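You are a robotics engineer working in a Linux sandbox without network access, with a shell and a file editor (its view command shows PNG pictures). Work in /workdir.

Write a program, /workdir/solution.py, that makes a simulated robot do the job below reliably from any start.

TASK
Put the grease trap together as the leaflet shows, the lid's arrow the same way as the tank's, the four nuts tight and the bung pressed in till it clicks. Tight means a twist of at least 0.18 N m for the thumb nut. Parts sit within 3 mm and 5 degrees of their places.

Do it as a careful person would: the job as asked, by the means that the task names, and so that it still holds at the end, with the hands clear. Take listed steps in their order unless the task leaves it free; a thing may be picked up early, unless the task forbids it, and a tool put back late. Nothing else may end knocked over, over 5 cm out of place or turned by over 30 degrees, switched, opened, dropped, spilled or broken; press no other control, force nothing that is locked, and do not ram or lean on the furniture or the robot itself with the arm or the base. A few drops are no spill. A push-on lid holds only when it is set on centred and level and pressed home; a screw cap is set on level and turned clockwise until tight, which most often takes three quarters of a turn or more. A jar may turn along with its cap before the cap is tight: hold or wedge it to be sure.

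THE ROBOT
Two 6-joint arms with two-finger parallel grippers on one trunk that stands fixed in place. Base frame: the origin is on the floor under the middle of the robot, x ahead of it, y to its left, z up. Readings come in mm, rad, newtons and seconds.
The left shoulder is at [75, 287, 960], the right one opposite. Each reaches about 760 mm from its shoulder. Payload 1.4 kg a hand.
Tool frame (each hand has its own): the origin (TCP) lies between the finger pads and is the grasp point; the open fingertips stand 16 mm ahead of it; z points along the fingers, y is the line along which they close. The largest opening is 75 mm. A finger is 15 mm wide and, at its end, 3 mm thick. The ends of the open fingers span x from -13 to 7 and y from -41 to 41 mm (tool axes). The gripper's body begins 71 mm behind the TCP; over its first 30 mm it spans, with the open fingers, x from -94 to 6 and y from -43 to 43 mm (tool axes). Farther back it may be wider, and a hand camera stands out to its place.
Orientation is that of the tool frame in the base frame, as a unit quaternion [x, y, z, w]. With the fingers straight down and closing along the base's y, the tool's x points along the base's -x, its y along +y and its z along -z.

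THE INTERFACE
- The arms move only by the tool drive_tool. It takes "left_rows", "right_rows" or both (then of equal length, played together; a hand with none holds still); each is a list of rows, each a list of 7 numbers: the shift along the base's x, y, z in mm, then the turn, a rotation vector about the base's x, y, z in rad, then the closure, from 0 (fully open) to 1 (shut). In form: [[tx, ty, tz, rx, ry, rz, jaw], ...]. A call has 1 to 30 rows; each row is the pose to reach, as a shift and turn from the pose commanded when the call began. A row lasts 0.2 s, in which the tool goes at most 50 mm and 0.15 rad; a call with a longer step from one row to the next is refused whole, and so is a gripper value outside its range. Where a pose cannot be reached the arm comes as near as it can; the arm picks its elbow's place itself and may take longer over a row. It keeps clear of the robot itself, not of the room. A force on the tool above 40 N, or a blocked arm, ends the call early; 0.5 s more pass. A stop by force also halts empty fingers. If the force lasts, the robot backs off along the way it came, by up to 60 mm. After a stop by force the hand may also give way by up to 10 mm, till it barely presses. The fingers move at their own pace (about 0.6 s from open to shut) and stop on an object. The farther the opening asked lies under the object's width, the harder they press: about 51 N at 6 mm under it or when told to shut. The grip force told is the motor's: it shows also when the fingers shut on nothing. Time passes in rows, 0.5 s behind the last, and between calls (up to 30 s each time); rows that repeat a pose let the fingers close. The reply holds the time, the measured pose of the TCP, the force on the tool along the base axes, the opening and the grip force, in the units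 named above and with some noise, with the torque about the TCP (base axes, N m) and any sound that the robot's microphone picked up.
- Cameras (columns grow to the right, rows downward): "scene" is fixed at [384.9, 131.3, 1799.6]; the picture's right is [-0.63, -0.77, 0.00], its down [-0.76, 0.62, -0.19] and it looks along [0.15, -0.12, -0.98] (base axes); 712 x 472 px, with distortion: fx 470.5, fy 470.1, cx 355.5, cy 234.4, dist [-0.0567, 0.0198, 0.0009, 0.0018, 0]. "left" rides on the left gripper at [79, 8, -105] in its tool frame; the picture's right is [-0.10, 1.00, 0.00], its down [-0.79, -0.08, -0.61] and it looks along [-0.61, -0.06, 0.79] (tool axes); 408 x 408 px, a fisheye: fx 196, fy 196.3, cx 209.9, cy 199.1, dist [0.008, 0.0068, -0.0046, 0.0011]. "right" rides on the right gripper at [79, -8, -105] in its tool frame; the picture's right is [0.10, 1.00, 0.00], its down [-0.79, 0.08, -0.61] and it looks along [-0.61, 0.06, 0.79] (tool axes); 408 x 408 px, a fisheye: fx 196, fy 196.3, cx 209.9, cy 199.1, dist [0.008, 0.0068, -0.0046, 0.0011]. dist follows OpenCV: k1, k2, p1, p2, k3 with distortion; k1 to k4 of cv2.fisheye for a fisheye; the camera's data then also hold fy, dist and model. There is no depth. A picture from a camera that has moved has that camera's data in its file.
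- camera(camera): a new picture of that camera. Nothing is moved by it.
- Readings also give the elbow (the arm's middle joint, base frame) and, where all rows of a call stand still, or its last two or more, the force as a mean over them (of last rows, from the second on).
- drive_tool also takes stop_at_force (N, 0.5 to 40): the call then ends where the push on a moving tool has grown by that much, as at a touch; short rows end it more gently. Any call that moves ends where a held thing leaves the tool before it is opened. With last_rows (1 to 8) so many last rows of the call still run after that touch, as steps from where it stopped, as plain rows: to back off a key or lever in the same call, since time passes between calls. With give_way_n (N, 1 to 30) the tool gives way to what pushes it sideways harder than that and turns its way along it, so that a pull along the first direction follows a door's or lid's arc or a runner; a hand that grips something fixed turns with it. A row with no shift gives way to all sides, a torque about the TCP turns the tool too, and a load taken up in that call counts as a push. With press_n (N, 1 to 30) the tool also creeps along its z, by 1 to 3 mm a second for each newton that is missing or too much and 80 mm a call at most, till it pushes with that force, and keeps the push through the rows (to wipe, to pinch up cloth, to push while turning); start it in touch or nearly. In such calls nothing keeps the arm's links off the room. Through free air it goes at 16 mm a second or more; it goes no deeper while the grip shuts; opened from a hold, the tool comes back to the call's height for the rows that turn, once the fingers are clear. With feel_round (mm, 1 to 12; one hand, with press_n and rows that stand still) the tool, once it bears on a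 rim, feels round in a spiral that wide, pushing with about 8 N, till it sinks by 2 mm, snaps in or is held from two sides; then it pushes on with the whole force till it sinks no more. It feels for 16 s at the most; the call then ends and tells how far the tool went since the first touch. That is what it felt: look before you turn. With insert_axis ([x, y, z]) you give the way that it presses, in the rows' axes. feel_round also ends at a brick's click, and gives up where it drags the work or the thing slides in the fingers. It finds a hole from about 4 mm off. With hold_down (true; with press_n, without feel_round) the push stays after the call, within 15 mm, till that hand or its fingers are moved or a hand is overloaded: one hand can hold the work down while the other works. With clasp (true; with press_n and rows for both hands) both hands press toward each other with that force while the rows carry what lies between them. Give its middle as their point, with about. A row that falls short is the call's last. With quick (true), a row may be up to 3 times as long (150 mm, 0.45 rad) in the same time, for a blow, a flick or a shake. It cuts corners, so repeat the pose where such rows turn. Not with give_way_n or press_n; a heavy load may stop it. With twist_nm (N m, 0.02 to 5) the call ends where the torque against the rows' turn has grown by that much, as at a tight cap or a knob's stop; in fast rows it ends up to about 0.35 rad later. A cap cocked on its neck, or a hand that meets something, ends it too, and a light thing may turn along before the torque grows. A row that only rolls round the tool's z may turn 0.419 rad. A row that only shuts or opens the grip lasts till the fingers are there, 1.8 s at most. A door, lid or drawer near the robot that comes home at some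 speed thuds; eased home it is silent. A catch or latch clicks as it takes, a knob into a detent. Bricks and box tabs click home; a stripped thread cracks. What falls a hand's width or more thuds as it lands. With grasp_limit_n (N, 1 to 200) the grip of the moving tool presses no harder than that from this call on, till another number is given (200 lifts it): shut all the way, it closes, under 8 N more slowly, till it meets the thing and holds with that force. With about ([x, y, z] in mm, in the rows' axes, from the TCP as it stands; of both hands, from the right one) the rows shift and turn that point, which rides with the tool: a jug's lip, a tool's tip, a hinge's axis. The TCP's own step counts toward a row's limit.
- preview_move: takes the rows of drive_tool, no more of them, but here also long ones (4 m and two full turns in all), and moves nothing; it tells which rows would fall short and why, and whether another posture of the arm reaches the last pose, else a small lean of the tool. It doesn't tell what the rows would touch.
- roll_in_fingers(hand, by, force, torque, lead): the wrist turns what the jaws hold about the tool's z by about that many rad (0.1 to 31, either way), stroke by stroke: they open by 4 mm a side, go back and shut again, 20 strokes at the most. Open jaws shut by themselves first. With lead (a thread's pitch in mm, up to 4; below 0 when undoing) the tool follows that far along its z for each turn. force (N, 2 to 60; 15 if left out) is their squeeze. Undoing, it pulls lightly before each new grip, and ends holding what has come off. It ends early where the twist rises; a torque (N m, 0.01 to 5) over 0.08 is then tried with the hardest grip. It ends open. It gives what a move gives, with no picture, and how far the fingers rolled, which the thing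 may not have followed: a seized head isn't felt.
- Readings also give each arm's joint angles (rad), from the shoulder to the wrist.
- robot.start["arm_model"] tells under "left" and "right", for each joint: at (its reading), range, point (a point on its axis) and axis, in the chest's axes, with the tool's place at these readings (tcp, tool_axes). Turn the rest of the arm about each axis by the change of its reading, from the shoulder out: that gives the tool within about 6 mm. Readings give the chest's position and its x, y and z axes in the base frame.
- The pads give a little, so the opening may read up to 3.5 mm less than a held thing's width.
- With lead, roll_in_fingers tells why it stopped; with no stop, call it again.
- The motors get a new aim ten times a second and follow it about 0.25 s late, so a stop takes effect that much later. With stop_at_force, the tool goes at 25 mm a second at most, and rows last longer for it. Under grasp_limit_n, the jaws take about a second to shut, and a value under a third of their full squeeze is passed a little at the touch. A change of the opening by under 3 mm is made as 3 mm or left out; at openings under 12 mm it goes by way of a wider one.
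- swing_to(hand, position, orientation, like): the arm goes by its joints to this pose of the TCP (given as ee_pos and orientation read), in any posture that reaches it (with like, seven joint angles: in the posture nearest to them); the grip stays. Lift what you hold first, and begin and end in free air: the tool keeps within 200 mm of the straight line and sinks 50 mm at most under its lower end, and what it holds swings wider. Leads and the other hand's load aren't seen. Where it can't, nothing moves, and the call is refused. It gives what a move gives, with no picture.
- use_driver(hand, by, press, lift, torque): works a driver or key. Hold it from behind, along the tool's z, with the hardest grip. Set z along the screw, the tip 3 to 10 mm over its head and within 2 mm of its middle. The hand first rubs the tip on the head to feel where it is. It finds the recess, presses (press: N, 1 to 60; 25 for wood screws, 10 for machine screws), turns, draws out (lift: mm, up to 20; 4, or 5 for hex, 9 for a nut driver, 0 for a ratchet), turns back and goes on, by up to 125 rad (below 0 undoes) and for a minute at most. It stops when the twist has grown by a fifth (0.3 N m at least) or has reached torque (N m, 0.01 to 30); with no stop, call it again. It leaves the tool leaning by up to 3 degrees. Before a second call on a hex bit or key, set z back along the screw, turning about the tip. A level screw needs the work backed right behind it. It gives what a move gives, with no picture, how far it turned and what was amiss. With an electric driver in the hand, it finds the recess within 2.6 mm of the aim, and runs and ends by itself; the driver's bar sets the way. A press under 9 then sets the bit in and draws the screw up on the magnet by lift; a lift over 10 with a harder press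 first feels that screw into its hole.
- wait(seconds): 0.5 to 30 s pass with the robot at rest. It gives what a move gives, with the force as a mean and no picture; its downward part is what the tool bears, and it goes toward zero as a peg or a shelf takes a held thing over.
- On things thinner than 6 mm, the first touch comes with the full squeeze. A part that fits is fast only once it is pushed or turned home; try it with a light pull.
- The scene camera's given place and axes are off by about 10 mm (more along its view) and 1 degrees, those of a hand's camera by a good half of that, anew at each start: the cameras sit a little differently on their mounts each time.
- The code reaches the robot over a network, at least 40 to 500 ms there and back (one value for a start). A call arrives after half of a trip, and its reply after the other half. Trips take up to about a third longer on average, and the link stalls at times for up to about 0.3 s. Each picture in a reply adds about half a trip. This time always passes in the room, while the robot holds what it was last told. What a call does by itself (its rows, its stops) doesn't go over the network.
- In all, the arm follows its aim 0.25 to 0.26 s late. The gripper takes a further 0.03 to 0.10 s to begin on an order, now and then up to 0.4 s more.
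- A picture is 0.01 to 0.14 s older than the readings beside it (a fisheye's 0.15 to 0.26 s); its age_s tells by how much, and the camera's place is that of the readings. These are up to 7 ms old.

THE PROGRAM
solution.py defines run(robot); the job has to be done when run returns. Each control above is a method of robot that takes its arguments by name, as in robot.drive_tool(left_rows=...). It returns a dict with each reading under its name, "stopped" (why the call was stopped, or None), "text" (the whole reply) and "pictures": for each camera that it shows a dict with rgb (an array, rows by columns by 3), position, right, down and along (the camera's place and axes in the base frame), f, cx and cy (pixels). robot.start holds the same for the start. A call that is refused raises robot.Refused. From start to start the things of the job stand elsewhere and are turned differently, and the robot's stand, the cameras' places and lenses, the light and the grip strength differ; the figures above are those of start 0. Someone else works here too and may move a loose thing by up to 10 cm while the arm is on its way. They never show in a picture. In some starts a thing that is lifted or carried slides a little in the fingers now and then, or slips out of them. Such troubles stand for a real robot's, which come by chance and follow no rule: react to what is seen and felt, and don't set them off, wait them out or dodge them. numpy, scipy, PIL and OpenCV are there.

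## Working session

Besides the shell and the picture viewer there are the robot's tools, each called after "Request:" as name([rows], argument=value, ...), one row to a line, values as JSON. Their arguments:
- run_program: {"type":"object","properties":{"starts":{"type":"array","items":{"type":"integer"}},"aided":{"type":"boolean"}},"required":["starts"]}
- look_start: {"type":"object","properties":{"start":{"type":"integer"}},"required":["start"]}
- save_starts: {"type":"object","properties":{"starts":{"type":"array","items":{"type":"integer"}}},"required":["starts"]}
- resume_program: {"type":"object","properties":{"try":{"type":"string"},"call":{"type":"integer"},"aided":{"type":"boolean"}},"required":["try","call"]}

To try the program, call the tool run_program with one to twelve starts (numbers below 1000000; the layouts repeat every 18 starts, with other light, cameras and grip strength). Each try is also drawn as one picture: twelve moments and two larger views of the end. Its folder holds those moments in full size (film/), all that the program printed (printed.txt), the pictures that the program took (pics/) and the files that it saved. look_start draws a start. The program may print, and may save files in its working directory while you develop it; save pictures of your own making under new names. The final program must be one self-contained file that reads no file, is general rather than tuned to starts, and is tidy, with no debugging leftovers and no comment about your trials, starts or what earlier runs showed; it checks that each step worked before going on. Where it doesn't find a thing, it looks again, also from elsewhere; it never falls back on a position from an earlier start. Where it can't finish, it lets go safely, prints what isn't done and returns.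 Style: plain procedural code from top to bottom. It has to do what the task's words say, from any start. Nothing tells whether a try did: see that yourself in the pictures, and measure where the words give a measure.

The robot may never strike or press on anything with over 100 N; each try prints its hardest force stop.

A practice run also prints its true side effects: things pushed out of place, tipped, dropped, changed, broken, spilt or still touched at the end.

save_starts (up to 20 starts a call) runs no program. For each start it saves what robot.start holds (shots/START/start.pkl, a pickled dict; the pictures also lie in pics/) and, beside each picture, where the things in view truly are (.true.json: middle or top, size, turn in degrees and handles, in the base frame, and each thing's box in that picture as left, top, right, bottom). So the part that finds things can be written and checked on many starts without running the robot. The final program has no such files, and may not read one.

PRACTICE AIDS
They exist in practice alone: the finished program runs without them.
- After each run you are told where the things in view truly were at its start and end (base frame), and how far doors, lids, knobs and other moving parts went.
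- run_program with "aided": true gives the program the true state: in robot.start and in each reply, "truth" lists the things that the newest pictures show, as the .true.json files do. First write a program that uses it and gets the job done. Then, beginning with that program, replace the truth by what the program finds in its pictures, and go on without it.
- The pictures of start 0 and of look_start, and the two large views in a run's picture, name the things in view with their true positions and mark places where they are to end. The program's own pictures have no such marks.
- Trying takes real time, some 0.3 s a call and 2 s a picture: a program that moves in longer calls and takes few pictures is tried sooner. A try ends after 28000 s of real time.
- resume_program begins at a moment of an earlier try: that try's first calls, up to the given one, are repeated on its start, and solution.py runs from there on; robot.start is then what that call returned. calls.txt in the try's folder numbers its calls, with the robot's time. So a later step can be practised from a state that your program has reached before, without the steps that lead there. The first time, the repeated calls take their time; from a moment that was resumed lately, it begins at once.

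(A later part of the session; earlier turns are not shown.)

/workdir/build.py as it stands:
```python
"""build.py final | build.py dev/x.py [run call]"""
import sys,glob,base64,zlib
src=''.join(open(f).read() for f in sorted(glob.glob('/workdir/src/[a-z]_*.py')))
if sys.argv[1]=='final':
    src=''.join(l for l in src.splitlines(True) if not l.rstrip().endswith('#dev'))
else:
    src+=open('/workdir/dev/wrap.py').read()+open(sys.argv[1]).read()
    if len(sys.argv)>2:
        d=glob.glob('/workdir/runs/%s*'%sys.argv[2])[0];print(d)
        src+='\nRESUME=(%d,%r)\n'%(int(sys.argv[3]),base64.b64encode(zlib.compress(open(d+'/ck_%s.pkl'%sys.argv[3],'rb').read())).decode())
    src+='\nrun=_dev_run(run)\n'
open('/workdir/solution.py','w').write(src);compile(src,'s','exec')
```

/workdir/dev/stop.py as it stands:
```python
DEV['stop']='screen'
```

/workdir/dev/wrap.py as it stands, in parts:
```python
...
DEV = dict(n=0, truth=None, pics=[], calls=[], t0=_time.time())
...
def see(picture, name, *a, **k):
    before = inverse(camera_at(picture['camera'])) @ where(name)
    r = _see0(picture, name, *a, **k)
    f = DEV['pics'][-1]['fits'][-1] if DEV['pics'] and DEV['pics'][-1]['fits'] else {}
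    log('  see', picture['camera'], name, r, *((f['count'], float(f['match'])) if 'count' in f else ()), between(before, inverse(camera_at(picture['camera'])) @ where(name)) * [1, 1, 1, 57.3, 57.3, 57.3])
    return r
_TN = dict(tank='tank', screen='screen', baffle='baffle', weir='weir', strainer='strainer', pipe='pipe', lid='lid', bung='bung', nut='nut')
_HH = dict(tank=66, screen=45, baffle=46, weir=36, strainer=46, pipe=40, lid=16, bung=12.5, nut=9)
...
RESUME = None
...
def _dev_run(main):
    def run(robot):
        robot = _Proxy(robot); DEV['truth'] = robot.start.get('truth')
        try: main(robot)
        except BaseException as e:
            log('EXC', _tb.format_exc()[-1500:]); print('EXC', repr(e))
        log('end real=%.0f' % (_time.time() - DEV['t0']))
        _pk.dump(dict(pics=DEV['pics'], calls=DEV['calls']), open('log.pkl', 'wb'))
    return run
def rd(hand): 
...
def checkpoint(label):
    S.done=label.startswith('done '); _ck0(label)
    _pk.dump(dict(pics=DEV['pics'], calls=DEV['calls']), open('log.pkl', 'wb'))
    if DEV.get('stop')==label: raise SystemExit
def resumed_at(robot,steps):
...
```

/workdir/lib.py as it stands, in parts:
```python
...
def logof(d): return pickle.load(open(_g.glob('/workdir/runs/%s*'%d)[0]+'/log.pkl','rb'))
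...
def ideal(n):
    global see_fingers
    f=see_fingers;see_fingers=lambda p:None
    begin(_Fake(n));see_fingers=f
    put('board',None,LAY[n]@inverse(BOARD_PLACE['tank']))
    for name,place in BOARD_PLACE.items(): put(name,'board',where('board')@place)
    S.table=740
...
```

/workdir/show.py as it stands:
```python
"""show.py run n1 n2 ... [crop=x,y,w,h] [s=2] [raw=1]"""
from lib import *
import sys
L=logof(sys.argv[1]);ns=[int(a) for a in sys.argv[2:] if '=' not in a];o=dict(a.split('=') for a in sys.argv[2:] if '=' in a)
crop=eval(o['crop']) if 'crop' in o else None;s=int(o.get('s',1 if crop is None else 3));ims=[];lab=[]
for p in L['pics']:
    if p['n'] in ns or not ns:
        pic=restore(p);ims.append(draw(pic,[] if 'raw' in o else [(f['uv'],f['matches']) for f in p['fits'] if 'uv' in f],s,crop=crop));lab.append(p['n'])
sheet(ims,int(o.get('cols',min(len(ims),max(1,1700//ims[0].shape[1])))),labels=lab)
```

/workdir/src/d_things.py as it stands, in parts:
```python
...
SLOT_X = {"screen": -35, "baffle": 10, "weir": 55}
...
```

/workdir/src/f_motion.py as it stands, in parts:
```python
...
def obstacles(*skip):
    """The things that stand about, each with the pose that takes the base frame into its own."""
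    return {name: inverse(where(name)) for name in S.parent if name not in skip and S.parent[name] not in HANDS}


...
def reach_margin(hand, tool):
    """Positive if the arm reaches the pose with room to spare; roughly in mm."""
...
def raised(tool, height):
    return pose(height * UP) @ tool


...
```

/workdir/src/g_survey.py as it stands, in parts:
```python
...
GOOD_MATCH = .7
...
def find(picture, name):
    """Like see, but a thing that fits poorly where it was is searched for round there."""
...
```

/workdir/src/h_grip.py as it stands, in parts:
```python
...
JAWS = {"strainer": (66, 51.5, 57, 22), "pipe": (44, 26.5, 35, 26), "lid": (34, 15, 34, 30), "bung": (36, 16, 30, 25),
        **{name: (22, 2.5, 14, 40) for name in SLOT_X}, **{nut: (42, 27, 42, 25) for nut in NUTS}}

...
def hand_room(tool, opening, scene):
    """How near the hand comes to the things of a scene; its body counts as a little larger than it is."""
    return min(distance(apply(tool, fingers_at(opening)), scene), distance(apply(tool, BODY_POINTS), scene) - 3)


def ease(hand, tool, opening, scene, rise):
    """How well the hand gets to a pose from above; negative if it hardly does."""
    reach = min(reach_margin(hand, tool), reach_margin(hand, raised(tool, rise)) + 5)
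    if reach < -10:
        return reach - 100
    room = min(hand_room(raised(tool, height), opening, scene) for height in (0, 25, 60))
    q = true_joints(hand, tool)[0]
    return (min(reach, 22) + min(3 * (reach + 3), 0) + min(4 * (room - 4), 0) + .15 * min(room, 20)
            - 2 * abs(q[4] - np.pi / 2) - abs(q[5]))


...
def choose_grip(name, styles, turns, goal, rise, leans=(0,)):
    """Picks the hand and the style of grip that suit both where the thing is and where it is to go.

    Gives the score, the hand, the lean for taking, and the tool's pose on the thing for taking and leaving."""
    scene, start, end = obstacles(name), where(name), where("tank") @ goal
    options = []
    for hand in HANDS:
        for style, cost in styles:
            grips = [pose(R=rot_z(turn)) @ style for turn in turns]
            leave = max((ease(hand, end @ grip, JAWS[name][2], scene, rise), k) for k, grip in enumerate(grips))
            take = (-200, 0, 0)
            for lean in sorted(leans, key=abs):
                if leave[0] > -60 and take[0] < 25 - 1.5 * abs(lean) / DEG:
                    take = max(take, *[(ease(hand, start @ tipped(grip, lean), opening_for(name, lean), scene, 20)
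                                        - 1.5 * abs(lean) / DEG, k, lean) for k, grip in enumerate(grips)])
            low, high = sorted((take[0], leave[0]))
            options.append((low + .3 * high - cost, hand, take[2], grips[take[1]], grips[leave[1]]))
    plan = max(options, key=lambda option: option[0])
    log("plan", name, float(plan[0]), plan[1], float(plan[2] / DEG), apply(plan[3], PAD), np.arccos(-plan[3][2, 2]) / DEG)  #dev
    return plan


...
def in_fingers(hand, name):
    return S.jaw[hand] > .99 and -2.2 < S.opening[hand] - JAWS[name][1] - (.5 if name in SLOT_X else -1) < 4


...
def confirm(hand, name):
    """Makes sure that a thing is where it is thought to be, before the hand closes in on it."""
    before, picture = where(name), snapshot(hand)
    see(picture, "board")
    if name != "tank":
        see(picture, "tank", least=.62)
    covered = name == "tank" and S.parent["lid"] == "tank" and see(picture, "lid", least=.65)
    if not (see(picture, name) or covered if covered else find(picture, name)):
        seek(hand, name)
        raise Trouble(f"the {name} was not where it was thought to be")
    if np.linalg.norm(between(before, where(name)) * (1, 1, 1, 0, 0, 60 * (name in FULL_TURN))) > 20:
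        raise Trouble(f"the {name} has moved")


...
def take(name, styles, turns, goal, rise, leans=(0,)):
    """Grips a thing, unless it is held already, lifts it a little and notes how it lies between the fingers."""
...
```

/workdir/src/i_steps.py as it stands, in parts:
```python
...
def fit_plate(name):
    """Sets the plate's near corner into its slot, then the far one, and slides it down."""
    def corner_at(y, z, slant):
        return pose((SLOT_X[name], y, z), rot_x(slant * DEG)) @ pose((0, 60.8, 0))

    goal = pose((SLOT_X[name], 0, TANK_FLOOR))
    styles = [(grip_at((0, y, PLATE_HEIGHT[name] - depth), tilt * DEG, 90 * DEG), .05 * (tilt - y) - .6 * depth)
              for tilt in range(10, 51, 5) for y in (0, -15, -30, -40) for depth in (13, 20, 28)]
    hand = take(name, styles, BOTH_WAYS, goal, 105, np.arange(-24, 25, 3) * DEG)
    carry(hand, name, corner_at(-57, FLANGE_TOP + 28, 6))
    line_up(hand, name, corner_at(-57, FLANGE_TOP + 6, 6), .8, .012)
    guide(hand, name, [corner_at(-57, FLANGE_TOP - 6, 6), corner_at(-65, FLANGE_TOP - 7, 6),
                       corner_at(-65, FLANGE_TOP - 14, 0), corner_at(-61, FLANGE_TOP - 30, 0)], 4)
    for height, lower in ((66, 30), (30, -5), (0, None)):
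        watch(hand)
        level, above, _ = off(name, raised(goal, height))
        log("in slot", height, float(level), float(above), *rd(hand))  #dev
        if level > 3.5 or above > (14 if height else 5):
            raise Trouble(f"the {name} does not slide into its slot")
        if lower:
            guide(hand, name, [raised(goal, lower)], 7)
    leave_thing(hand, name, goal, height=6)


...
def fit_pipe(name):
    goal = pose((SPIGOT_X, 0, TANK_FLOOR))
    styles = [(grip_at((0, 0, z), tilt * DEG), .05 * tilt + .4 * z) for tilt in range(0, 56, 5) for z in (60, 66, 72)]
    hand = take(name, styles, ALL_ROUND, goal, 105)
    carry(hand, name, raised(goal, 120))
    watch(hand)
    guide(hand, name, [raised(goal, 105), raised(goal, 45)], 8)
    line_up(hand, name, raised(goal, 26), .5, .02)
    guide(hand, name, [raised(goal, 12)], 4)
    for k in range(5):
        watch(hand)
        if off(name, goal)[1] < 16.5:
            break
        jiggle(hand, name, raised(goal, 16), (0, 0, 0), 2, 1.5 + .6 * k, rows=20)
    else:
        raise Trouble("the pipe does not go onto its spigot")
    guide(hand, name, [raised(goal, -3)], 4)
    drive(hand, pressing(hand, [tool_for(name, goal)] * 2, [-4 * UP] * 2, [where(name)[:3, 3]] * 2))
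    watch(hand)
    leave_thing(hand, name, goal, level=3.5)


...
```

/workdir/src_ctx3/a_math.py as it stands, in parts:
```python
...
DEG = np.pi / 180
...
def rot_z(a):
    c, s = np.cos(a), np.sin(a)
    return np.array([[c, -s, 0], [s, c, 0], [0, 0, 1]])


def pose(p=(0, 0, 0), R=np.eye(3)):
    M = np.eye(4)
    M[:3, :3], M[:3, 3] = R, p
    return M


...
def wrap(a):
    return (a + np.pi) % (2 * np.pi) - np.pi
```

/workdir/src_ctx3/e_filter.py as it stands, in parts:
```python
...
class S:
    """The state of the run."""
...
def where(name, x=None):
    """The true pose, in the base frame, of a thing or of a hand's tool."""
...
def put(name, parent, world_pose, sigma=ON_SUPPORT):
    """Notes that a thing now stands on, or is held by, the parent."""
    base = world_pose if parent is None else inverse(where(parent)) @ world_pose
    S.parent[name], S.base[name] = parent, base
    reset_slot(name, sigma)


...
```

```bash
cd /workdir; python3 - <<'EOF'
p='/workdir/dev/wrap.py';s=open(p).read()
s=s.replace("""    _pk.dump(dict(pics=DEV['pics'], calls=DEV['calls']), open('log.pkl', 'wb'))
    if DEV.get('stop')==label""","""    if DEV.get('stop')==label""")
s+='''_begin0=begin
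def begin(robot): return _begin0(robot) if RESUME is None else None
'''
open(p,'w').write(s)
p='/workdir/src/h_grip.py';s=open(p).read()
s=s.replace("(22, 2.5, 14, 40)","(22, 4, 14, 40)").replace("""-2.2 < S.opening[hand] - JAWS[name][1] - (.5 if name in SLOT_X else -1) < 4""","""abs(S.opening[hand] - JAWS[name][1]) < 3.2""")
s=s.replace('''    covered = name == "tank" and S.parent["lid"] == "tank" and see(picture, "lid", least=.65)
    if not (see(picture, name) or covered if covered else find(picture, name)):
''','''    if name == "tank" and S.parent["lid"] == "tank" and see(picture, "lid", least=GOOD_MATCH):
        see(picture, "tank")
    elif not find(picture, name):
''')
open(p,'w').write(s)
EOF
df -h /workdir | tail -1; du -sh runs; cat > s22.py <<'EOF'
from lib import *
import time
def checkpoint(*a): pass
np.set_printoptions(precision=0,suppress=True,linewidth=200)
class Stop(Exception): pass
def close_in(hand,name,grip,opening,hover):
    T=where(name)@grip;print('     reach',round(reach_margin(hand,T)),round(reach_margin(hand,raised(T,hover))),'room %.1f'%hand_room(T,opening,obstacles(name)),'t=%.1f'%(time.time()-t0));raise Stop
def draw_near(k): pass
for n in (14,2,1,8,11):
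    ideal(n);print('start',n)
    for f,a,goal in [(fit_plate,p,pose((SLOT_X[p],0,18))) for p in SLOT_X]+[(fit_strainer,'strainer',pose((-73,0,18),rot_z(90*DEG))),(fit_pipe,'pipe',pose((84,0,18))),(fit_lid,'lid',pose((0,0,114)))]:
        t0=time.time()
        try: f(a)
        except Stop: pass
        put(a,'tank',where('tank')@goal)
EOF
python3 s22.py
```

```text
/dev/vda        252G  2.0G   80G   3% /
513M	runs
start 14
plan screen -8.42 left -24.00 [  0. -40.  70.] 45.00Traceback (most recent call last):
  File "/workdir/src/f_motion.py", line 98, in drive
    reply = S.robot.drive_tool(**{hand + "_rows": rows}, **options)
            ^^^^^^^^^^^^^^^^^^
AttributeError: '_Fake' object has no attribute 'drive_tool'

During handling of the above exception, another exception occurred:

Traceback (most recent call last):
  File "/workdir/s22.py", line 13, in <module>
    try: f(a)
         ~^^^
  File "/workdir/src/i_steps.py", line 77, in fit_plate
    hand = take(name, styles, BOTH_WAYS, goal, 105, np.arange(-24, 25, 3) * DEG)
  File "/workdir/src/h_grip.py", line 171, in take
    close_in(hand, name, tipped(grip, lean), opening_for(name, lean), JAWS[name][3])
    ~~~~~~~~^^^^^^^^^^^^^^^^^^^^^^^^^^^^^^^^^^^^^^^^^^^^^^^^^^^^^^^^^^^^^^^^^^^^^^^^
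  File "/workdir/src/h_grip.py", line 146, in close_in
    use(hand)
    ~~~^^^^^^
  File "/workdir/src/h_grip.py", line 86, in use
    travel(hand, leaned_into_reach(hand, tool), FULL_OPENING)
    ~~~~~~^^^^^^^^^^^^^^^^^^^^^^^^^^^^^^^^^^^^^^^^^^^^^^^^^^^
  File "/workdir/src/f_motion.py", line 209, in travel
    drive(hand, commands_along(hand, poses), jaws)
    ~~~~~^^^^^^^^^^^^^^^^^^^^^^^^^^^^^^^^^^^^^^^^^
  File "/workdir/src/f_motion.py", line 99, in drive
    except S.robot.Refused as refusal:
           ^^^^^^^^^^^^^^^
AttributeError: '_Fake' object has no attribute 'Refused'
```

```bash
cd /workdir; sed -i 's/^from lib import \*/exec(open("lib.py").read())/' s22.py; python3 s22.py
```

```text
start 14
plan screen -8.42 left -24.00 [  0. -40.  70.] 45.00
     reach 25 19 room 4.6 t=1.3
plan baffle 32.67 left -6.00 [  0. -15.  64.] 35.00
     reach 27 17 room 5.5 t=2.1
plan weir 8.70 left -18.00 [  0. -40.  44.] 25.00
     reach 21 14 room 5.8 t=1.9
plan strainer 10.75 left 0.00 [ 0.  0. 86.] 25.00
     reach 37 31 room 20.3 t=0.1
plan pipe -13.01 left 0.00 [ 0.  0. 72.] 55.00
     reach 69 65 room 37.0 t=1.4
plan lid 30.35 left 0.00 [ 0.  0. 16.] 0.00
     reach 180 158 room 10.0 t=0.2
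start 2
plan screen -1.75 left -24.00 [  0. -40.  62.] 35.00
     reach 26 19 room 6.6 t=1.4
plan baffle 37.05 left -3.00 [  0. -15.  64.] 35.00
     reach 27 18 room 4.5 t=2.1
plan weir 12.85 left -15.00 [  0. -40.  44.] 25.00
     reach 21 13 room 5.8 t=2.2
plan strainer 11.20 left 0.00 [ 0.  0. 86.] 20.00
     reach 29 22 room 24.7 t=0.1
plan pipe -12.92 left 0.00 [ 0.  0. 72.] 55.00
     reach 82 78 room 37.0 t=1.4
plan lid 30.31 left 0.00 [ 0.  0. 16.] 0.00
     reach 176 155 room 10.0 t=0.2
start 1
plan screen 14.00 left -12.00 [  0. -40.  62.] 45.00
     reach 22 14 room 4.1 t=1.8
plan baffle 43.55 left 0.00 [  0. -15.  64.] 30.00
     reach 23 13 room 15.8 t=2.1
plan weir 18.72 left -9.00 [  0. -40.  44.] 25.00
     reach 18 9 room 5.8 t=2.4
plan strainer 12.79 left 0.00 [ 0.  0. 86.] 15.00
     reach 29 22 room 32.4 t=0.1
plan pipe 0.27 left 0.00 [ 0.  0. 66.] 35.00
     reach 26 20 room 37.0 t=1.6
plan lid 30.23 left 0.00 [ 0.  0. 16.] 0.00
     reach 172 151 room 10.0 t=0.2
start 8
plan screen 14.88 left -9.00 [  0. -40.  62.] 45.00
     reach 18 11 room 4.6 t=1.7
plan baffle 40.42 left 0.00 [ 0.  0. 64.] 35.00
     reach 22 13 room 3.4 t=2.3
plan weir 18.18 left -12.00 [  0. -40.  44.] 25.00
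     reach 21 13 room 5.8 t=2.3
plan strainer 12.93 left 0.00 [ 0.  0. 86.] 15.00
     reach 27 20 room 32.4 t=0.1
plan pipe 0.08 left 0.00 [ 0.  0. 66.] 35.00
     reach 33 27 room 37.0 t=1.3
plan lid 29.53 left 0.00 [ 0.  0. 16.] 5.00
     reach 129 123 room 9.6 t=0.2
start 11
plan screen 46.84 right 0.00 [ 0.  0. 62.] 25.00
     reach 150 137 room 23.5 t=1.9
plan baffle 47.13 right 0.00 [ 0.  0. 64.] 20.00
     reach 122 109 room 22.0 t=3.0
plan weir 46.95 right 0.00 [ 0.  0. 44.] 15.00
     reach 111 100 room 19.8 t=2.7
plan strainer 8.08 right 0.00 [ 0.  0. 86.] 35.00
     reach 72 72 room 37.0 t=0.1
plan pipe 4.62 right 0.00 [ 0.  0. 60.] 10.00
     reach 160 167 room 37.0 t=2.8
plan lid 27.94 left 0.00 [ 0.  0. 16.] 25.00
     reach 127 135 room 8.3 t=0.2
```

```bash
cd /workdir; python3 - <<'EOF'
p='/workdir/src/h_grip.py';s=open(p).read()
s=s.replace("""    return (min(reach, 22) + min(3 * (reach + 3), 0) + min(4 * (room - 4), 0) + .15 * min(room, 20)
""","""    return (.35 * min(reach, 22) + 3 * min(reach - 1, 0) + 4 * min(room - 4, 0) + .15 * min(room, 20)
""")
s=s.replace("""take[0] < 25 - 1.5 * abs(lean) / DEG""","""take[0] < 10 - 1.5 * abs(lean) / DEG""")
s=s.replace("""            low, high = sorted((take[0], leave[0]))
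            options.append((low + .3 * high - cost,""","""            options.append((take[0] + leave[0] - cost,""")
s=s.replace("""np.arccos(-plan[3][2, 2]) / DEG)  #dev""","""np.arccos(-plan[3][2, 2]) / DEG, "leave reach/room", [round(reach_margin(plan[1], raised(end @ plan[4], h))) for h in (0, rise)], round(hand_room(end @ plan[4], JAWS[name][2], scene), 1))  #dev""")
open(p,'w').write(s)
p='/workdir/src/i_steps.py';s=open(p).read()
s=s.replace(".05 * (tilt - y) - .6 * depth",".05 * (tilt - y) - .4 * depth").replace(".05 * tilt + .4 * z)",".05 * tilt + .4 * (z - 60))")
open(p,'w').write(s)
EOF
python3 s22.py
```

```text
start 14
plan screen -22.48 left -24.00 [  0. -15.  70.] 35.00 leave reach/room [178, 142] 9.60
     reach 2 -5 room 9.4 t=1.3
plan baffle 15.68 left -3.00 [  0. -15.  64.] 35.00 leave reach/room [163, 116] 7.40
     reach 16 7 room 4.5 t=2.1
plan weir -10.97 left -21.00 [  0. -15.  44.] 20.00 leave reach/room [90, 52] 11.10
     reach 8 1 room 10.0 t=2.0
plan strainer -0.87 left 0.00 [ 0.  0. 86.] 25.00 leave reach/room [167, 107] -0.10
     reach 37 31 room 20.3 t=0.1
plan pipe -0.24 left 0.00 [ 0.  0. 72.] 55.00 leave reach/room [167, 167] 1.40
     reach 69 65 room 37.0 t=1.4
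plan lid 18.18 left 0.00 [ 0.  0. 16.] 0.00 leave reach/room [39, 19] 14.00
     reach 180 158 room 10.0 t=0.2
start 2
plan screen -15.17 left -21.00 [  0. -15.  62.] 35.00 leave reach/room [169, 152] 5.60
     reach 4 -3 room 4.8 t=1.4
plan baffle 19.45 left -3.00 [ 0.  0. 64.] 35.00 leave reach/room [162, 116] 16.30
     reach 20 11 room 4.5 t=1.9
plan weir -6.37 left -12.00 [  0. -15.  59.] 30.00 leave reach/room [124, 80] 8.80
     reach 6 -3 room 5.2 t=2.1
plan strainer -0.39 left 0.00 [ 0.  0. 86.] 20.00 leave reach/room [151, 89] -0.10
     reach 29 22 room 24.7 t=0.1
plan pipe 6.74 left 0.00 [ 0.  0. 66.] 35.00 leave reach/room [108, 66] 5.40
     reach 4 -2 room 37.0 t=1.3
plan lid 18.15 left 0.00 [ 0.  0. 16.] 0.00 leave reach/room [44, 23] 14.00
     reach 176 155 room 10.0 t=0.2
start 1
plan screen -5.86 left -15.00 [  0. -15.  62.] 35.00 leave reach/room [158, 162] 5.60
     reach 3 -5 room 8.0 t=1.4
plan baffle 25.20 left 0.00 [  0. -15.  64.] 30.00 leave reach/room [169, 119] 10.00
     reach 23 13 room 15.8 t=1.7
plan weir 2.27 left -6.00 [  0. -15.  59.] 30.00 leave reach/room [139, 94] 8.80
     reach 3 -6 room 8.2 t=2.0
plan strainer 1.21 left 0.00 [ 0.  0. 86.] 15.00 leave reach/room [137, 71] 0.20
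     reach 29 22 room 32.4 t=0.1
plan pipe 12.98 left 0.00 [ 0.  0. 66.] 35.00 leave reach/room [114, 72] 5.40
     reach 26 20 room 37.0 t=1.6
plan lid 18.01 left 0.00 [ 0.  0. 16.] 0.00 leave reach/room [53, 30] 14.00
     reach 172 151 room 10.0 t=0.2
start 8
plan screen -5.12 left -12.00 [  0. -15.  70.] 40.00 leave reach/room [169, 154] 7.20
     reach 2 -6 room 5.2 t=1.5
plan baffle 23.52 left 0.00 [  0. -15.  64.] 30.00 leave reach/room [145, 99] 10.00
     reach 16 6 room 15.8 t=1.9
plan weir -0.46 left -9.00 [  0. -15.  59.] 30.00 leave reach/room [121, 78] 8.80
     reach 7 -1 room 6.8 t=2.2
plan strainer 1.20 left 0.00 [ 0.  0. 86.] 15.00 leave reach/room [97, 47] 0.20
     reach 27 20 room 32.4 t=0.1
plan pipe 12.95 left 0.00 [ 0.  0. 66.] 35.00 leave reach/room [77, 37] 5.40
     reach 33 27 room 37.0 t=1.2
plan lid 17.19 left 0.00 [ 0.  0. 16.] 5.00 leave reach/room [35, 22] 13.60
     reach 129 123 room 9.6 t=0.2
start 11
plan screen 30.06 right 0.00 [ 0.  0. 62.] 25.00 leave reach/room [60, 21] 23.00
     reach 150 137 room 23.5 t=1.9
plan baffle 30.23 right 0.00 [ 0.  0. 64.] 20.00 leave reach/room [69, 27] 19.10
     reach 122 109 room 22.0 t=2.9
plan weir 30.17 right 0.00 [ 0.  0. 44.] 15.00 leave reach/room [78, 40] 14.30
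     reach 111 100 room 19.8 t=2.7
plan strainer -5.01 right 0.00 [ 0.  0. 86.] 35.00 leave reach/room [61, 19] -0.30
     reach 72 72 room 37.0 t=0.1
plan pipe 17.47 right 0.00 [ 0.  0. 60.] 10.00 leave reach/room [68, 21] 7.10
     reach 160 167 room 37.0 t=2.7
plan lid 15.31 left 0.00 [ 0.  0. 16.] 25.00 leave reach/room [37, 25] 12.30
     reach 127 135 room 8.3 t=0.2
```

```bash
cd /workdir; echo "DEV['stop']='weir'" > dev/stop.py; python3 build.py dev/stop.py
```

```text
(no output)
```

Request:
run_program(starts=[14,6], aided=true)

```text
start 14: the program ran to its end; ended at 104 s after 62 calls; force stops 0; side effects: gt baffle is still touched; picture: runs/027_start14/film.png
truly, at the start (base frame, mm): grease trap tank middle [472.0, 393.0, 818.0], turned -37.0 degrees; perforated screen middle [719.0, 240.0, 797.0], turned -37.0 degrees; arched baffle middle [638.0, 299.0, 798.0], turned -37.0 degrees; low weir middle [679.0, 270.0, 788.0], turned -37.0 degrees; crumb strainer middle [575.0, 171.0, 798.0], turned 53.0 degrees; outlet pipe middle [663.0, 106.0, 792.0], turned -37.0 degrees; trap lid middle [236.0, 516.0, 768.0], turned 53.0 degrees; thumb nut middle [284.0, 350.0, 761.0], turned -37.0 degrees; thumb nut middle [332.0, 314.0, 761.0], turned -37.0 degrees; thumb nut middle [380.0, 278.0, 761.0], turned -37.0 degrees; thumb nut middle [428.0, 242.0, 761.0], turned -37.0 degrees; inspection bung middle [476.0, 207.0, 765.0], turned -37.0 degrees; white parts board middle [447.0, 360.0, 754.0], turned -37.0 degrees
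truly, at the end (base frame, mm): grease trap tank middle [472.0, 393.0, 818.0], turned -37.0 degrees; perforated screen middle [717.0, 241.0, 797.0], turned -37.0 degrees; arched baffle middle [452.0, 416.0, 999.0], turned -36.0 degrees; low weir middle [679.0, 269.0, 788.0], turned -37.0 degrees; crumb strainer middle [575.0, 171.0, 798.0], turned 53.0 degrees; outlet pipe middle [663.0, 106.0, 792.0], turned -37.0 degrees; trap lid middle [236.0, 516.0, 768.0], turned 53.0 degrees; thumb nut middle [284.0, 350.0, 761.0], turned -37.0 degrees; thumb nut middle [332.0, 314.0, 761.0], turned -37.0 degrees; thumb nut middle [380.0, 278.0, 761.0], turned -37.0 degrees; thumb nut middle [428.0, 242.0, 761.0], turned -37.0 degrees; inspection bung middle [476.0, 207.0, 765.0], turned -37.0 degrees; white parts board middle [447.0, 360.0, 754.0], turned -37.0 degrees; grease trap leaflet middle [646.0, 622.0, 873.0], turned -40.0 degrees
screen: the screen has moved
screen: the screen has moved
screen: the screen has moved
screen: the screen has moved
screen: the screen does not slide into its slot
clearing the hands: the left arm does not reach [645. 312. 832.]
clearing the hands: the left arm does not reach [645. 312. 832.]
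clearing the hands: the left arm does not reach [645. 312. 832.]
clearing the hands: the left arm does not reach [645. 312. 832.]
clearing the hands: the left arm does not reach [645. 312. 832.]
Not done: screen, baffle, weir, strainer, pipe, lid, far left nut, sliding the tank's left end back, far right nut, sliding the tank's right end back, near right nut, near left nut, bung

start 6: the program ran to its end; ended at 216 s after 150 calls; force stops 0; side effects: gt baffle is still touched; picture: runs/027_start6/film.png
truly, at the start (base frame, mm): grease trap tank middle [584.0, -67.0, 818.0], turned -95.0 degrees; perforated screen middle [583.0, -358.0, 797.0], turned -95.0 degrees; arched baffle middle [592.0, -258.0, 798.0], turned -95.0 degrees; low weir middle [588.0, -308.0, 788.0], turned -95.0 degrees; crumb strainer middle [449.0, -271.0, 798.0], turned -5.0 degrees; outlet pipe middle [440.0, -381.0, 792.0], turned -95.0 degrees; trap lid middle [564.0, 198.0, 768.0], turned -5.0 degrees; thumb nut middle [448.0, 70.0, 761.0], turned -95.0 degrees; thumb nut middle [443.0, 10.0, 761.0], turned -95.0 degrees; thumb nut middle [438.0, -50.0, 761.0], turned -95.0 degrees; thumb nut middle [433.0, -109.0, 761.0], turned -95.0 degrees; inspection bung middle [428.0, -169.0, 765.0], turned -95.0 degrees; white parts board middle [542.0, -63.0, 754.0], turned -95.0 degrees
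truly, at the end (base frame, mm): grease trap tank middle [550.0, -56.0, 818.0], turned -76.0 degrees; perforated screen middle [583.0, -358.0, 797.0], turned -95.0 degrees; arched baffle middle [540.0, -21.0, 1068.0], turned -74.0 degrees; low weir middle [587.0, -308.0, 788.0], turned -95.0 degrees; crumb strainer middle [449.0, -271.0, 798.0], turned -5.0 degrees; outlet pipe middle [440.0, -381.0, 792.0], turned -95.0 degrees; trap lid middle [564.0, 198.0, 768.0], turned -5.0 degrees; thumb nut middle [448.0, 70.0, 761.0], turned -95.0 degrees; thumb nut middle [443.0, 10.0, 761.0], turned -95.0 degrees; thumb nut middle [438.0, -50.0, 761.0], turned -95.0 degrees; thumb nut middle [433.0, -109.0, 761.0], turned -95.0 degrees; inspection bung middle [427.0, -169.0, 765.0], turned -95.0 degrees; white parts board middle [542.0, -63.0, 754.0], turned -95.0 degrees; grease trap leaflet middle [879.0, -91.0, 873.0], turned -105.0 degrees
screen: the screen has moved
screen: the screen has moved
screen: the screen does not slide into its slot
screen: the screen does not slide into its slot
screen: the screen does not slide into its slot
clearing the hands: the right arm does not reach [ 626. -254.  846.]
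clearing the hands: the right arm does not reach [ 626. -254.  846.]
clearing the hands: the right arm does not reach [ 626. -254.  846.]
clearing the hands: the right arm does not reach [ 626. -254.  846.]
clearing the hands: the right arm does not reach [ 626. -254.  846.]
Not done: screen, baffle, weir, strainer, pipe, lid, far left nut, sliding the tank's left end back, far right nut, sliding the tank's right end back, near right nut, near left nut, bung
```

```bash
cd /workdir; head -60 runs/027_start14/dev.txt | cut -c1-200; grep -v "  see\|guess" runs/027_start6/dev.txt | cut -c1-330 | head -30
```

```text
[0]   see left left True [-12.   -0.7   7.3   0.2  -0.4  -0.3]
[0]   see right right True [-3.4 -3.5 -2.5 -0.6 -0.1  0.3]
[0]   see scene board True [ 2.8  0.4  1.8 -0.4  0.5 -2.2]
[0] == done finding the kit t=0 real=2
[0] far 0 402.05
[0] == done bringing the tank within reach t=0 real=2
[0] plan screen -15.00 left -21.00 [  0. -15.  62.] 35.00 leave reach/room [159, 153] 5.60
[2]   see left board True 796 0.85 [ -7.6  16.6 -13.2  -1.6   2.8  -1.3]
[2]   see left board True 84 0.89 [-0.1 -0.2  0.  -0.   0.  -0. ]
[2]   see left tank True 360 0.85 [-0.4  0.2 -0.1  0.   0.1  0.1]
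[2]   see left strainer True 74 0.80 [ 0.6 -0.2 -0.3 -0.   0.1  0.4]
[2]   see left pipe True 16 0.78 [ 0.2  0.6  0.1 -0.  -0.   0. ]
[2]   see left lid True 61 0.89 [ 0.6 -0.2  0.2 -0.   0.   0.1]
[2]   see left bung True 24 0.76 [0.5 0.6 0.  0.  0.  0. ]
[2]   see left screen True 24 0.85 [ 0.4  0.3  0.1 -0.  -0.  -0.5]
[2]   see left baffle True 26 0.89 [ 0.2 -0.6 -0.1 -0.   0.   0.1]
[2]   see left weir True 21 0.91 [ 0.7  1.   0.1 -0.  -0.   0.1]
[2]   see left nut 1 True 18 0.90 [-0.   0.5 -0.1  0.  -0.  -0. ]
[2]   see left nut 2 True 20 0.88 [ 0.7  1.  -0.1  0.  -0.   0. ]
[2]   see left nut 3 True 21 0.90 [ 0.7  0.6 -0.   0.  -0.   0. ]
[2]   see left nut 4 True 20 0.84 [ 0.6  0.5 -0.   0.   0.  -0. ]
[2]   see left left True 115 0.86 [-0.1 -0.  -0.4 -0.  -0.2 -0.1]
[2]   see left tank True 360 0.85 [-0.  0. -0.  0.  0.  0.]
[4]   see left board True 69 0.90 [ 2.6 -1.2  6.2  0.1 -0.3  0.1]
[4]   see left tank True 289 0.87 [ 1.7  0.5  3.3  0.1  0.4 -0.1]
[4]   see left strainer True 79 0.78 [-0.5  0.4  0.1 -0.1 -0.  -0.2]
[4]   see left pipe True 22 0.72 [ 0.6 -0.3  0.3  0.  -0.  -0. ]
[4]   see left lid None [0. 0. 0. 0. 0. 0.]
[4]   see left bung True 28 0.80 [-0.  -1.   0.1 -0.   0.   0. ]
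[4]   see left screen True 25 0.90 [-0.2 -0.6  0.   0.  -0.  -0. ]
[4]   see left baffle True 33 0.92 [ 0.1  0.4 -0.   0.   0.  -0.2]
[4]   see left weir True 26 0.91 [-0.6 -1.5 -0.1 -0.   0.  -0.1]
[4]   see left nut 1 None [0. 0. 0. 0. 0. 0.]
[4]   see left nut 2 True 17 0.91 [-0.3 -0.7  0.2 -0.   0.   0. ]
[4]   see left nut 3 True 27 0.89 [-0.  -0.4  0.  -0.   0.   0. ]
[4]   see left nut 4 True 26 0.89 [-0.1 -0.5  0.  -0.  -0.  -0. ]
[4]   see left left True 115 0.87 [-0.1  0.  -0.   0.1 -0.1  0.1]
[4]   see left tank True 289 0.87 [-0.  -0.1  0.1 -0.1  0.  -0. ]
[6]   see left board True 58 0.88 [ 4.6 -3.3 -0.8 -0.1 -0.6 -0.2]
[6]   see left tank True 109 0.72 [ 0.5  0.1  0.8 -0.   0.3  0. ]
[6]   see left screen True 99 0.77 [-0.5 -0.6  0.4  0.3 -0.2  0.2]
[8]   see left board False 58 0.42 [0. 0. 0. 0. 0. 0.]
[8]   see left tank False 109 0.38 [0. 0. 0. 0. 0. 0.]
[8]   guess screen [679.8 202.7 753. ] 120.00 59 0.66 7.20
[8]   guess screen [679.8 220.7 753. ] 138.46 70 0.66 4.62
[8]   guess screen [651.8 250.7 753. ] 152.31 45 0.63 1.38
[8]   guess screen [699.8 194.7 753. ] 115.38 53 0.64 6.11
[8]   guess screen [675.8 212.7 753. ] 124.62 41 0.73 4.91
[8]   guess screen [661.8 204.7 753. ] 133.85 65 0.70 7.62
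[8]   see left screen True 66 0.68 [ 2.4  1.3 -1.2  0.1 -0.  -0.9]
[8] TROUBLE screen the screen has moved
[8] == trouble screen t=18 real=14
[10] plan screen 5.48 left -3.00 [ 0. 15. 77.] 50.00 leave reach/room [144, 167] 6.00
[12]   see left board True 65 0.86 [ 0.5 -0.6 -0.2 -0.1 -0.1  0.2]
[12]   see left tank True 171 0.69 [ 0.  -0.   0.1 -0.1  0.  -0. ]
[12]   guess screen [689.8 217.2 753. ] 138.46 68 0.74 8.72
[12]   guess screen [637.8 311.2 753. ] 143.08 20 0.84 6.42
[12]   guess screen [733.8 271.2 753. ] 46.15 68 0.66 12.58
[12]   guess screen [641.8 301.2 753. ] 156.92 32 0.82 6.73
[12]   guess screen [705.8 237.2 753. ] 143.08 60 0.77 8.70
[0] == done finding the kit t=0 real=3
[0] far 0 656.90
[20] closed in [-0.3  0.1 -1.   0.   0.2  0. ]
[21] stud F [-1.3  1.2  1.5] T [10. -1.  1.] open 5.60 grip 50.10 lag [ 3.6 13.6  3.6  5.9 -2.   6. ]
[23] drag 4.50 [-1.1 -1.3  0. ] 1.68 [-68.6 -15.6   0. ] [ 0.8 41.6  0.4] tilt [ 0.3 -0.1] {'name': 'grease trap tank', 'centre': [584.0, -67.0, 818.0], 'size': [264.0, 172.0, 132.0], 'yaw': -95.0, 'tilt': 0, 'foot_top_z': [752.0, 884.0]} F [ 8.9 -1.6  0.5] T [-8. 18. -6.] open 5.60 grip 50.10 lag [ 20.9 -21.7  36.3  45.9 -29.8 
[25] drag 6.00 [-1.5 -0.2 -0. ] 0.47 [-67.3 -13.3   0. ] [ 1.  41.1  0.7] tilt [ 0.4 -0.1] {'name': 'grease trap tank', 'centre': [584.0, -67.0, 818.0], 'size': [264.0, 172.0, 132.0], 'yaw': -95.0, 'tilt': 0, 'foot_top_z': [752.0, 884.0]} F [10.4 -0.6  0.7] T [-9.  8. -6.] open 5.60 grip 50.20 lag [ 33.6 -12.   18.9 109.3 -38.9 
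[27] drag 6.00 [-3.5 -0.7 -0. ] 2.63 [-66.9 -12.9   0. ] [ 0.5 40.   0.7] tilt [ 0.4 -0.1] {'name': 'grease trap tank', 'centre': [583.0, -67.0, 818.0], 'size': [264.0, 172.0, 132.0], 'yaw': -94.0, 'tilt': 0, 'foot_top_z': [752.0, 884.0]} F [ 4.7  3.4 -1. ] T [-22. -17.  -4.] open 5.60 grip 49.90 lag [ 36.5  -8.8   9.1 136.4 -61
[29] drag 7.50 [-1.2 -0.5  0. ] 0.79 [-64.3 -12.6   0. ] [ 0.5 39.9  0.8] tilt [ 0.4 -0. ] {'name': 'grease trap tank', 'centre': [582.0, -66.0, 818.0], 'size': [264.0, 172.0, 132.0], 'yaw': -94.0, 'tilt': 0, 'foot_top_z': [752.0, 884.0]} F [12.1 -0.7  1. ] T [-12.   0.   1.] open 5.60 grip 50.00 lag [ 39.5 -11.1  24.6 136.7 -59
[31] drag 7.50 [-3.3 -0.9 -0. ] 2.20 [-63.6 -12.1   0. ] [ 0.3 38.5  0.9] tilt [0.1 0. ] {'name': 'grease trap tank', 'centre': [581.0, -66.0, 818.0], 'size': [264.0, 172.0, 132.0], 'yaw': -93.0, 'tilt': 0, 'foot_top_z': [752.0, 884.0]} F [11.5  1.4  0.8] T [-26. -12.  -5.] open 5.60 grip 49.80 lag [ 43.5  -9.   24.6 158.6 -75.5
[33] drag 9.00 [-2.  -0.5  0. ] 1.93 [-61.3 -12.4   0. ] [ 0.3 37.9  1. ] tilt [0.2 0.1] {'name': 'grease trap tank', 'centre': [580.0, -66.0, 818.0], 'size': [264.0, 172.0, 132.0], 'yaw': -93.0, 'tilt': 0, 'foot_top_z': [752.0, 884.0]} F [12.1  0.8  0.4] T [ 0. -8.  2.] open 5.60 grip 50.10 lag [ 43.3  -5.4  22.5 153.7 -90.8  3
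[35] drag 9.00 [-10.7  -1.8   0. ] 10.64 [-59.6 -11.3   0. ] [-1.4 33.2  1.5] tilt [0.3 0.1] {'name': 'grease trap tank', 'centre': [575.0, -64.0, 818.0], 'size': [264.0, 172.0, 132.0], 'yaw': -90.0, 'tilt': 0, 'foot_top_z': [752.0, 884.0]} F [ 7.   3.6 -0.7] T [  1. -27.  -3.] open 5.60 grip 50.00 lag [ 41.    7.5   9.4 154.4 -
[37] drag 8.00 [-12.8  -2.7   0. ] 12.43 [-49.1  -9.3   0. ] [-4.  27.4  1.7] tilt [ 0.4 -0. ] {'name': 'grease trap tank', 'centre': [569.0, -62.0, 818.0], 'size': [264.0, 172.0, 132.0], 'yaw': -86.0, 'tilt': 0, 'foot_top_z': [752.0, 884.0]} F [10.5 -0.2  1.3] T [14. -2. -5.] open 5.60 grip 50.00 lag [ 38.5   1.3  20.1 139.7 -9
[39] drag 8.00 [-4.7 -1.8 -0. ] 4.49 [-36.9  -7.1   0. ] [-4.6 25.6  1.5] tilt [ 0.6 -0. ] {'name': 'grease trap tank', 'centre': [567.0, -61.0, 818.0], 'size': [264.0, 172.0, 132.0], 'yaw': -85.0, 'tilt': 0, 'foot_top_z': [752.0, 884.0]} F [11.5  0.3  1.2] T [ 0.  3. -7.] open 5.60 grip 49.80 lag [ 42.5  -8.5  28.8 132.8 -83.1 
[41] drag 8.00 [-8.6 -2.1  0. ] 7.47 [-32.6  -5.5   0. ] [-5.9 21.6  1.3] tilt [ 0.4 -0. ] {'name': 'grease trap tank', 'centre': [563.0, -60.0, 818.0], 'size': [264.0, 172.0, 132.0], 'yaw': -82.0, 'tilt': 0, 'foot_top_z': [752.0, 884.0]} F [8.9 0.5 1.4] T [-15. -19.  -3.] open 5.60 grip 50.60 lag [ 37.6  -8.3  34.2 130.5 -80.7 
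[43] drag 8.00 [-3.5 -1.6  0. ] 3.28 [-25.2  -4.3   0. ] [-5.9 19.9  1.1] tilt [0.3 0.1] {'name': 'grease trap tank', 'centre': [561.0, -59.0, 818.0], 'size': [264.0, 172.0, 132.0], 'yaw': -81.0, 'tilt': 0, 'foot_top_z': [752.0, 884.0]} F [11.2  0.1  0.5] T [ 7.  2. -5.] open 5.60 grip 49.80 lag [ 41.7  -8.5  33.9 130.2 -80.   3
[45] drag 8.00 [-3.4 -0.8 -0. ] 2.85 [-22.1  -2.9   0. ] [-6.2 18.1  1. ] tilt [0.3 0.1] {'name': 'grease trap tank', 'centre': [559.0, -59.0, 818.0], 'size': [264.0, 172.0, 132.0], 'yaw': -80.0, 'tilt': 0, 'foot_top_z': [752.0, 884.0]} F [10.8 -0.9 -0.7] T [ 5. -1. -4.] open 5.60 grip 49.70 lag [ 39.4  -7.5  31.4 157.9 -82.8  2
[47] drag 9.50 [-0.7 -0.6  0. ] 0.20 [-19.4  -2.3   0. ] [-6.1 18.1  0.8] tilt [0.3 0.2] {'name': 'grease trap tank', 'centre': [559.0, -59.0, 818.0], 'size': [264.0, 172.0, 132.0], 'yaw': -80.0, 'tilt': 0, 'foot_top_z': [752.0, 884.0]} F [11.3  0.9  0.5] T [ -4. -12.  -6.] open 5.60 grip 49.80 lag [ 40.6  -9.2  34.6 164.7 -85.7
[49] drag 9.50 [-10.1  -3.5   0. ] 10.12 [-19.2  -1.9   0. ] [-7.2 12.9  1. ] tilt [0.2 0.2] {'name': 'grease trap tank', 'centre': [554.0, -57.0, 818.0], 'size': [264.0, 172.0, 132.0], 'yaw': -77.0, 'tilt': 0, 'foot_top_z': [752.0, 884.0]} F [10.4 -0.9  1.4] T [ 13. -34.   1.] open 5.60 grip 49.80 lag [  33.1    5.5   25.1  181
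[51] drag 9.50 [-3.2 -0.6 -0. ] 2.23 [-9.3  1.4  0. ] [-7.9 11.7  1. ] tilt [0.2 0.2] {'name': 'grease trap tank', 'centre': [552.0, -57.0, 818.0], 'size': [264.0, 172.0, 132.0], 'yaw': -76.0, 'tilt': 0, 'foot_top_z': [752.0, 884.0]} F [11.8 -3.4  0.6] T [ 9. -9. -5.] open 5.60 grip 49.80 lag [ 27.5  -2.1  35.5 207.9 -71.3  16.5
[53] drag 11.00 [-0.4  0.9 -0. ] 0.19 [-7.   1.9  0. ] [-8.7 11.5  0.7] tilt [0.2 0.3] {'name': 'grease trap tank', 'centre': [552.0, -57.0, 818.0], 'size': [264.0, 172.0, 132.0], 'yaw': -76.0, 'tilt': 0, 'foot_top_z': [752.0, 884.0]} F [10.1 -3.7 -0.3] T [ 15. -22.  -5.] open 5.60 grip 50.70 lag [ 22.   -7.1  45.5 243.3 -59.5  
[55] drag 12.50 [-0.8 -0.8  0. ] -0.09 [-7.   1.4  0. ] [-7.8 11.4  0.7] tilt [0.2 0.3] {'name': 'grease trap tank', 'centre': [552.0, -56.0, 818.0], 'size': [264.0, 172.0, 132.0], 'yaw': -76.0, 'tilt': 0, 'foot_top_z': [752.0, 884.0]} F [12.8 -2.2  0.5] T [  7. -12.  -9.] open 5.60 grip 50.40 lag [ 32.4  -4.2  47.8 273.1 -76.2 
[57] drag 12.50 [-3.4 -0.3  0. ] 2.58 [-6.9  2.3  0. ] [-8.7  9.7  0.9] tilt [0.2 0.3] {'name': 'grease trap tank', 'centre': [550.0, -56.0, 818.0], 'size': [264.0, 172.0, 132.0], 'yaw': -76.0, 'tilt': 0, 'foot_top_z': [752.0, 884.0]} F [12.  -3.8  0.2] T [  0. -32. -10.] open 5.60 grip 50.50 lag [ 20.    8.9  45.4 309.7 -61.9  
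[60] far 0 581.07
[60] == done bringing the tank within reach t=74 real=58
[60] plan screen 28.62 right 0.00 [ 0.  0. 62.] 35.00 leave reach/room [63, 28] 16.60
[67] TROUBLE screen the screen has moved
[67] == trouble screen t=96 real=72
[69] plan screen 24.48 right 0.00 [ 0.  0. 70.] 30.00 leave reach/room [64, 27] 22.10
[73] TROUBLE screen the screen has moved
[73] == trouble screen t=108 real=78
```

```bash
cd /workdir; python3 show.py 027_start14 6 8 12 s=2 cols=2; grep -A8 "^\[6[2-7]\]" runs/027_start6/dev.txt | cut -c1-150 | sed -n 15,45p; python3 - <<'EOF'
from lib import *
np.set_printoptions(precision=3,suppress=True,linewidth=200)
L=logof('027_start14')
for c in L['calls']:
    if c['n'] in (5,7,9): print(c['n'],len(c['k']['left_rows']),np.array(c['k']['left_rows'][-1]),c['out']['left_ee_pos'],c['out']['left_joint angles'],c['out']['text'][-300:])
EOF
```

```text
[63]   guess tank [536.4 -50.3 747. ] -72.79 340 0.65 29.33
[63]   guess tank [540.4 -64.3 747. ] 106.23 322 0.62 25.18
[63]   guess tank [510.4 -56.3 747. ] 102.30 361 0.54 5.52
[63]   guess tank [502.4   9.7 747. ] 108.20 315 0.48 -0.11
[63]   guess tank [504.4 -98.3 747. ] -165.25 369 0.49 0.10
[63]   guess tank [590.4 -76.3 747. ] -165.25 291 0.49 2.70
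[63]   see right tank True 353 0.63 [ 0.3 -0.4 -0.3 -0.1 -0.2  0.2]
[65]   see right board True 83 0.77 [ 8.8  4.1 -4.9  0.1 -0.5 -1.7]
[65]   see right tank False 410 0.61 [0. 0. 0. 0. 0. 0.]
[65]   see right strainer None [0. 0. 0. 0. 0. 0.]
[65]   see right pipe None [0. 0. 0. 0. 0. 0.]
[65]   see right lid False 67 0.58 [0. 0. 0. 0. 0. 0.]
[65]   see right bung False 14 0.37 [0. 0. 0. 0. 0. 0.]
[65]   see right screen None [0. 0. 0. 0. 0. 0.]
[65]   see right baffle False 27 0.01 [0. 0. 0. 0. 0. 0.]
[65]   see right weir None [0. 0. 0. 0. 0. 0.]
[65]   see right nut 1 True 21 0.76 [-1.2 -0.9 -0.2  0.  -0.  -0. ]
[65]   see right nut 2 False 24 0.61 [0. 0. 0. 0. 0. 0.]
[65]   see right nut 3 False 26 0.27 [0. 0. 0. 0. 0. 0.]
[65]   see right nut 4 False 24 0.30 [0. 0. 0. 0. 0. 0.]
[65]   see right right True 120 0.88 [-0.1  0.   0.1  0.1 -0.   0.2]
[65]   guess tank [534.2 -44.8 746. ] -74.75 417 0.70 24.47
[65]   guess tank [530.2 -30.8 746. ] -72.79 416 0.71 15.95
[65]   guess tank [512.2 -50.8 746. ] 108.20 430 0.55 9.87
[65]   guess tank [514.2 -66.8 746. ] 110.16 440 0.54 4.64
[65]   guess tank [484.2 -58.8 746. ] 88.52 447 0.44 -8.28
[65]   guess tank [488.2 -40.8 746. ] 86.56 394 0.50 -1.41
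[65]   see right tank False 419 0.53 [0. 0. 0. 0. 0. 0.]
[67]   see right board False 76 0.45 [0. 0. 0. 0. 0. 0.]
[67]   see right tank False 112 0.51 [0. 0. 0. 0. 0. 0.]
[67]   guess screen [ 572.6 -335.   746. ] 87.69 100 0.74 14.73
5 19 [ 243.212 -101.214  -95.184   -0.382   -0.4      1.434    0.539] [706.6, 228.8, 883.5] [0.147, 1.101, 0.0, 0.7, 0.627, 1.941, 1.056] : 75.0
right_finger_force: 0.0
right_joint angles: [-0.005, 0.466, 0.0, 1.632, 1.042, 1.58, -0.005]
right_elbow: [198.9, -300.8, 1195.9]
left joints allow a turn about the tool's z of: [0.349, -0.873]
chest position: [-0.1, -0.1, 959.9]
chest axes: [[1.0, 0.0, 0.0], [0.0, 1.0, 0.0], [0.0, 0.0, 1.0]]
7 7 [-36.695  -0.243 -64.857   0.038   0.256  -0.      0.539] [675.1, 229.0, 817.8] [0.157, 1.344, 0.0, 0.37, 0.962, 1.953, 1.072] ng: 75.0
right_finger_force: 0.0
right_joint angles: [-0.005, 0.466, 0.0, 1.632, 1.042, 1.58, -0.005]
right_elbow: [198.9, -300.8, 1195.9]
left joints allow a turn about the tool's z of: [0.0, -0.873]
chest position: [-0.1, -0.1, 959.9]
chest axes: [[1.0, 0.0, 0.0], [0.0, 1.0, 0.0], [0.0, 0.0, 1.0]]
9 3 [ 2.02   3.679  3.068 -0.004 -0.008 -0.002  0.535] [689.3, 227.1, 828.7] [0.155, 1.314, 0.0, 0.414, 0.876, 1.95, 1.072] ng: 75.0
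right_finger_force: 0.1
right_joint angles: [-0.005, 0.466, 0.0, 1.632, 1.042, 1.58, -0.005]
right_elbow: [198.9, -300.8, 1195.9]
left joints allow a turn about the tool's z of: [0.0, -0.873]
chest position: [-0.1, -0.1, 959.9]
chest axes: [[1.0, 0.0, 0.0], [0.0, 1.0, 0.0], [0.0, 0.0, 1.0]]
```

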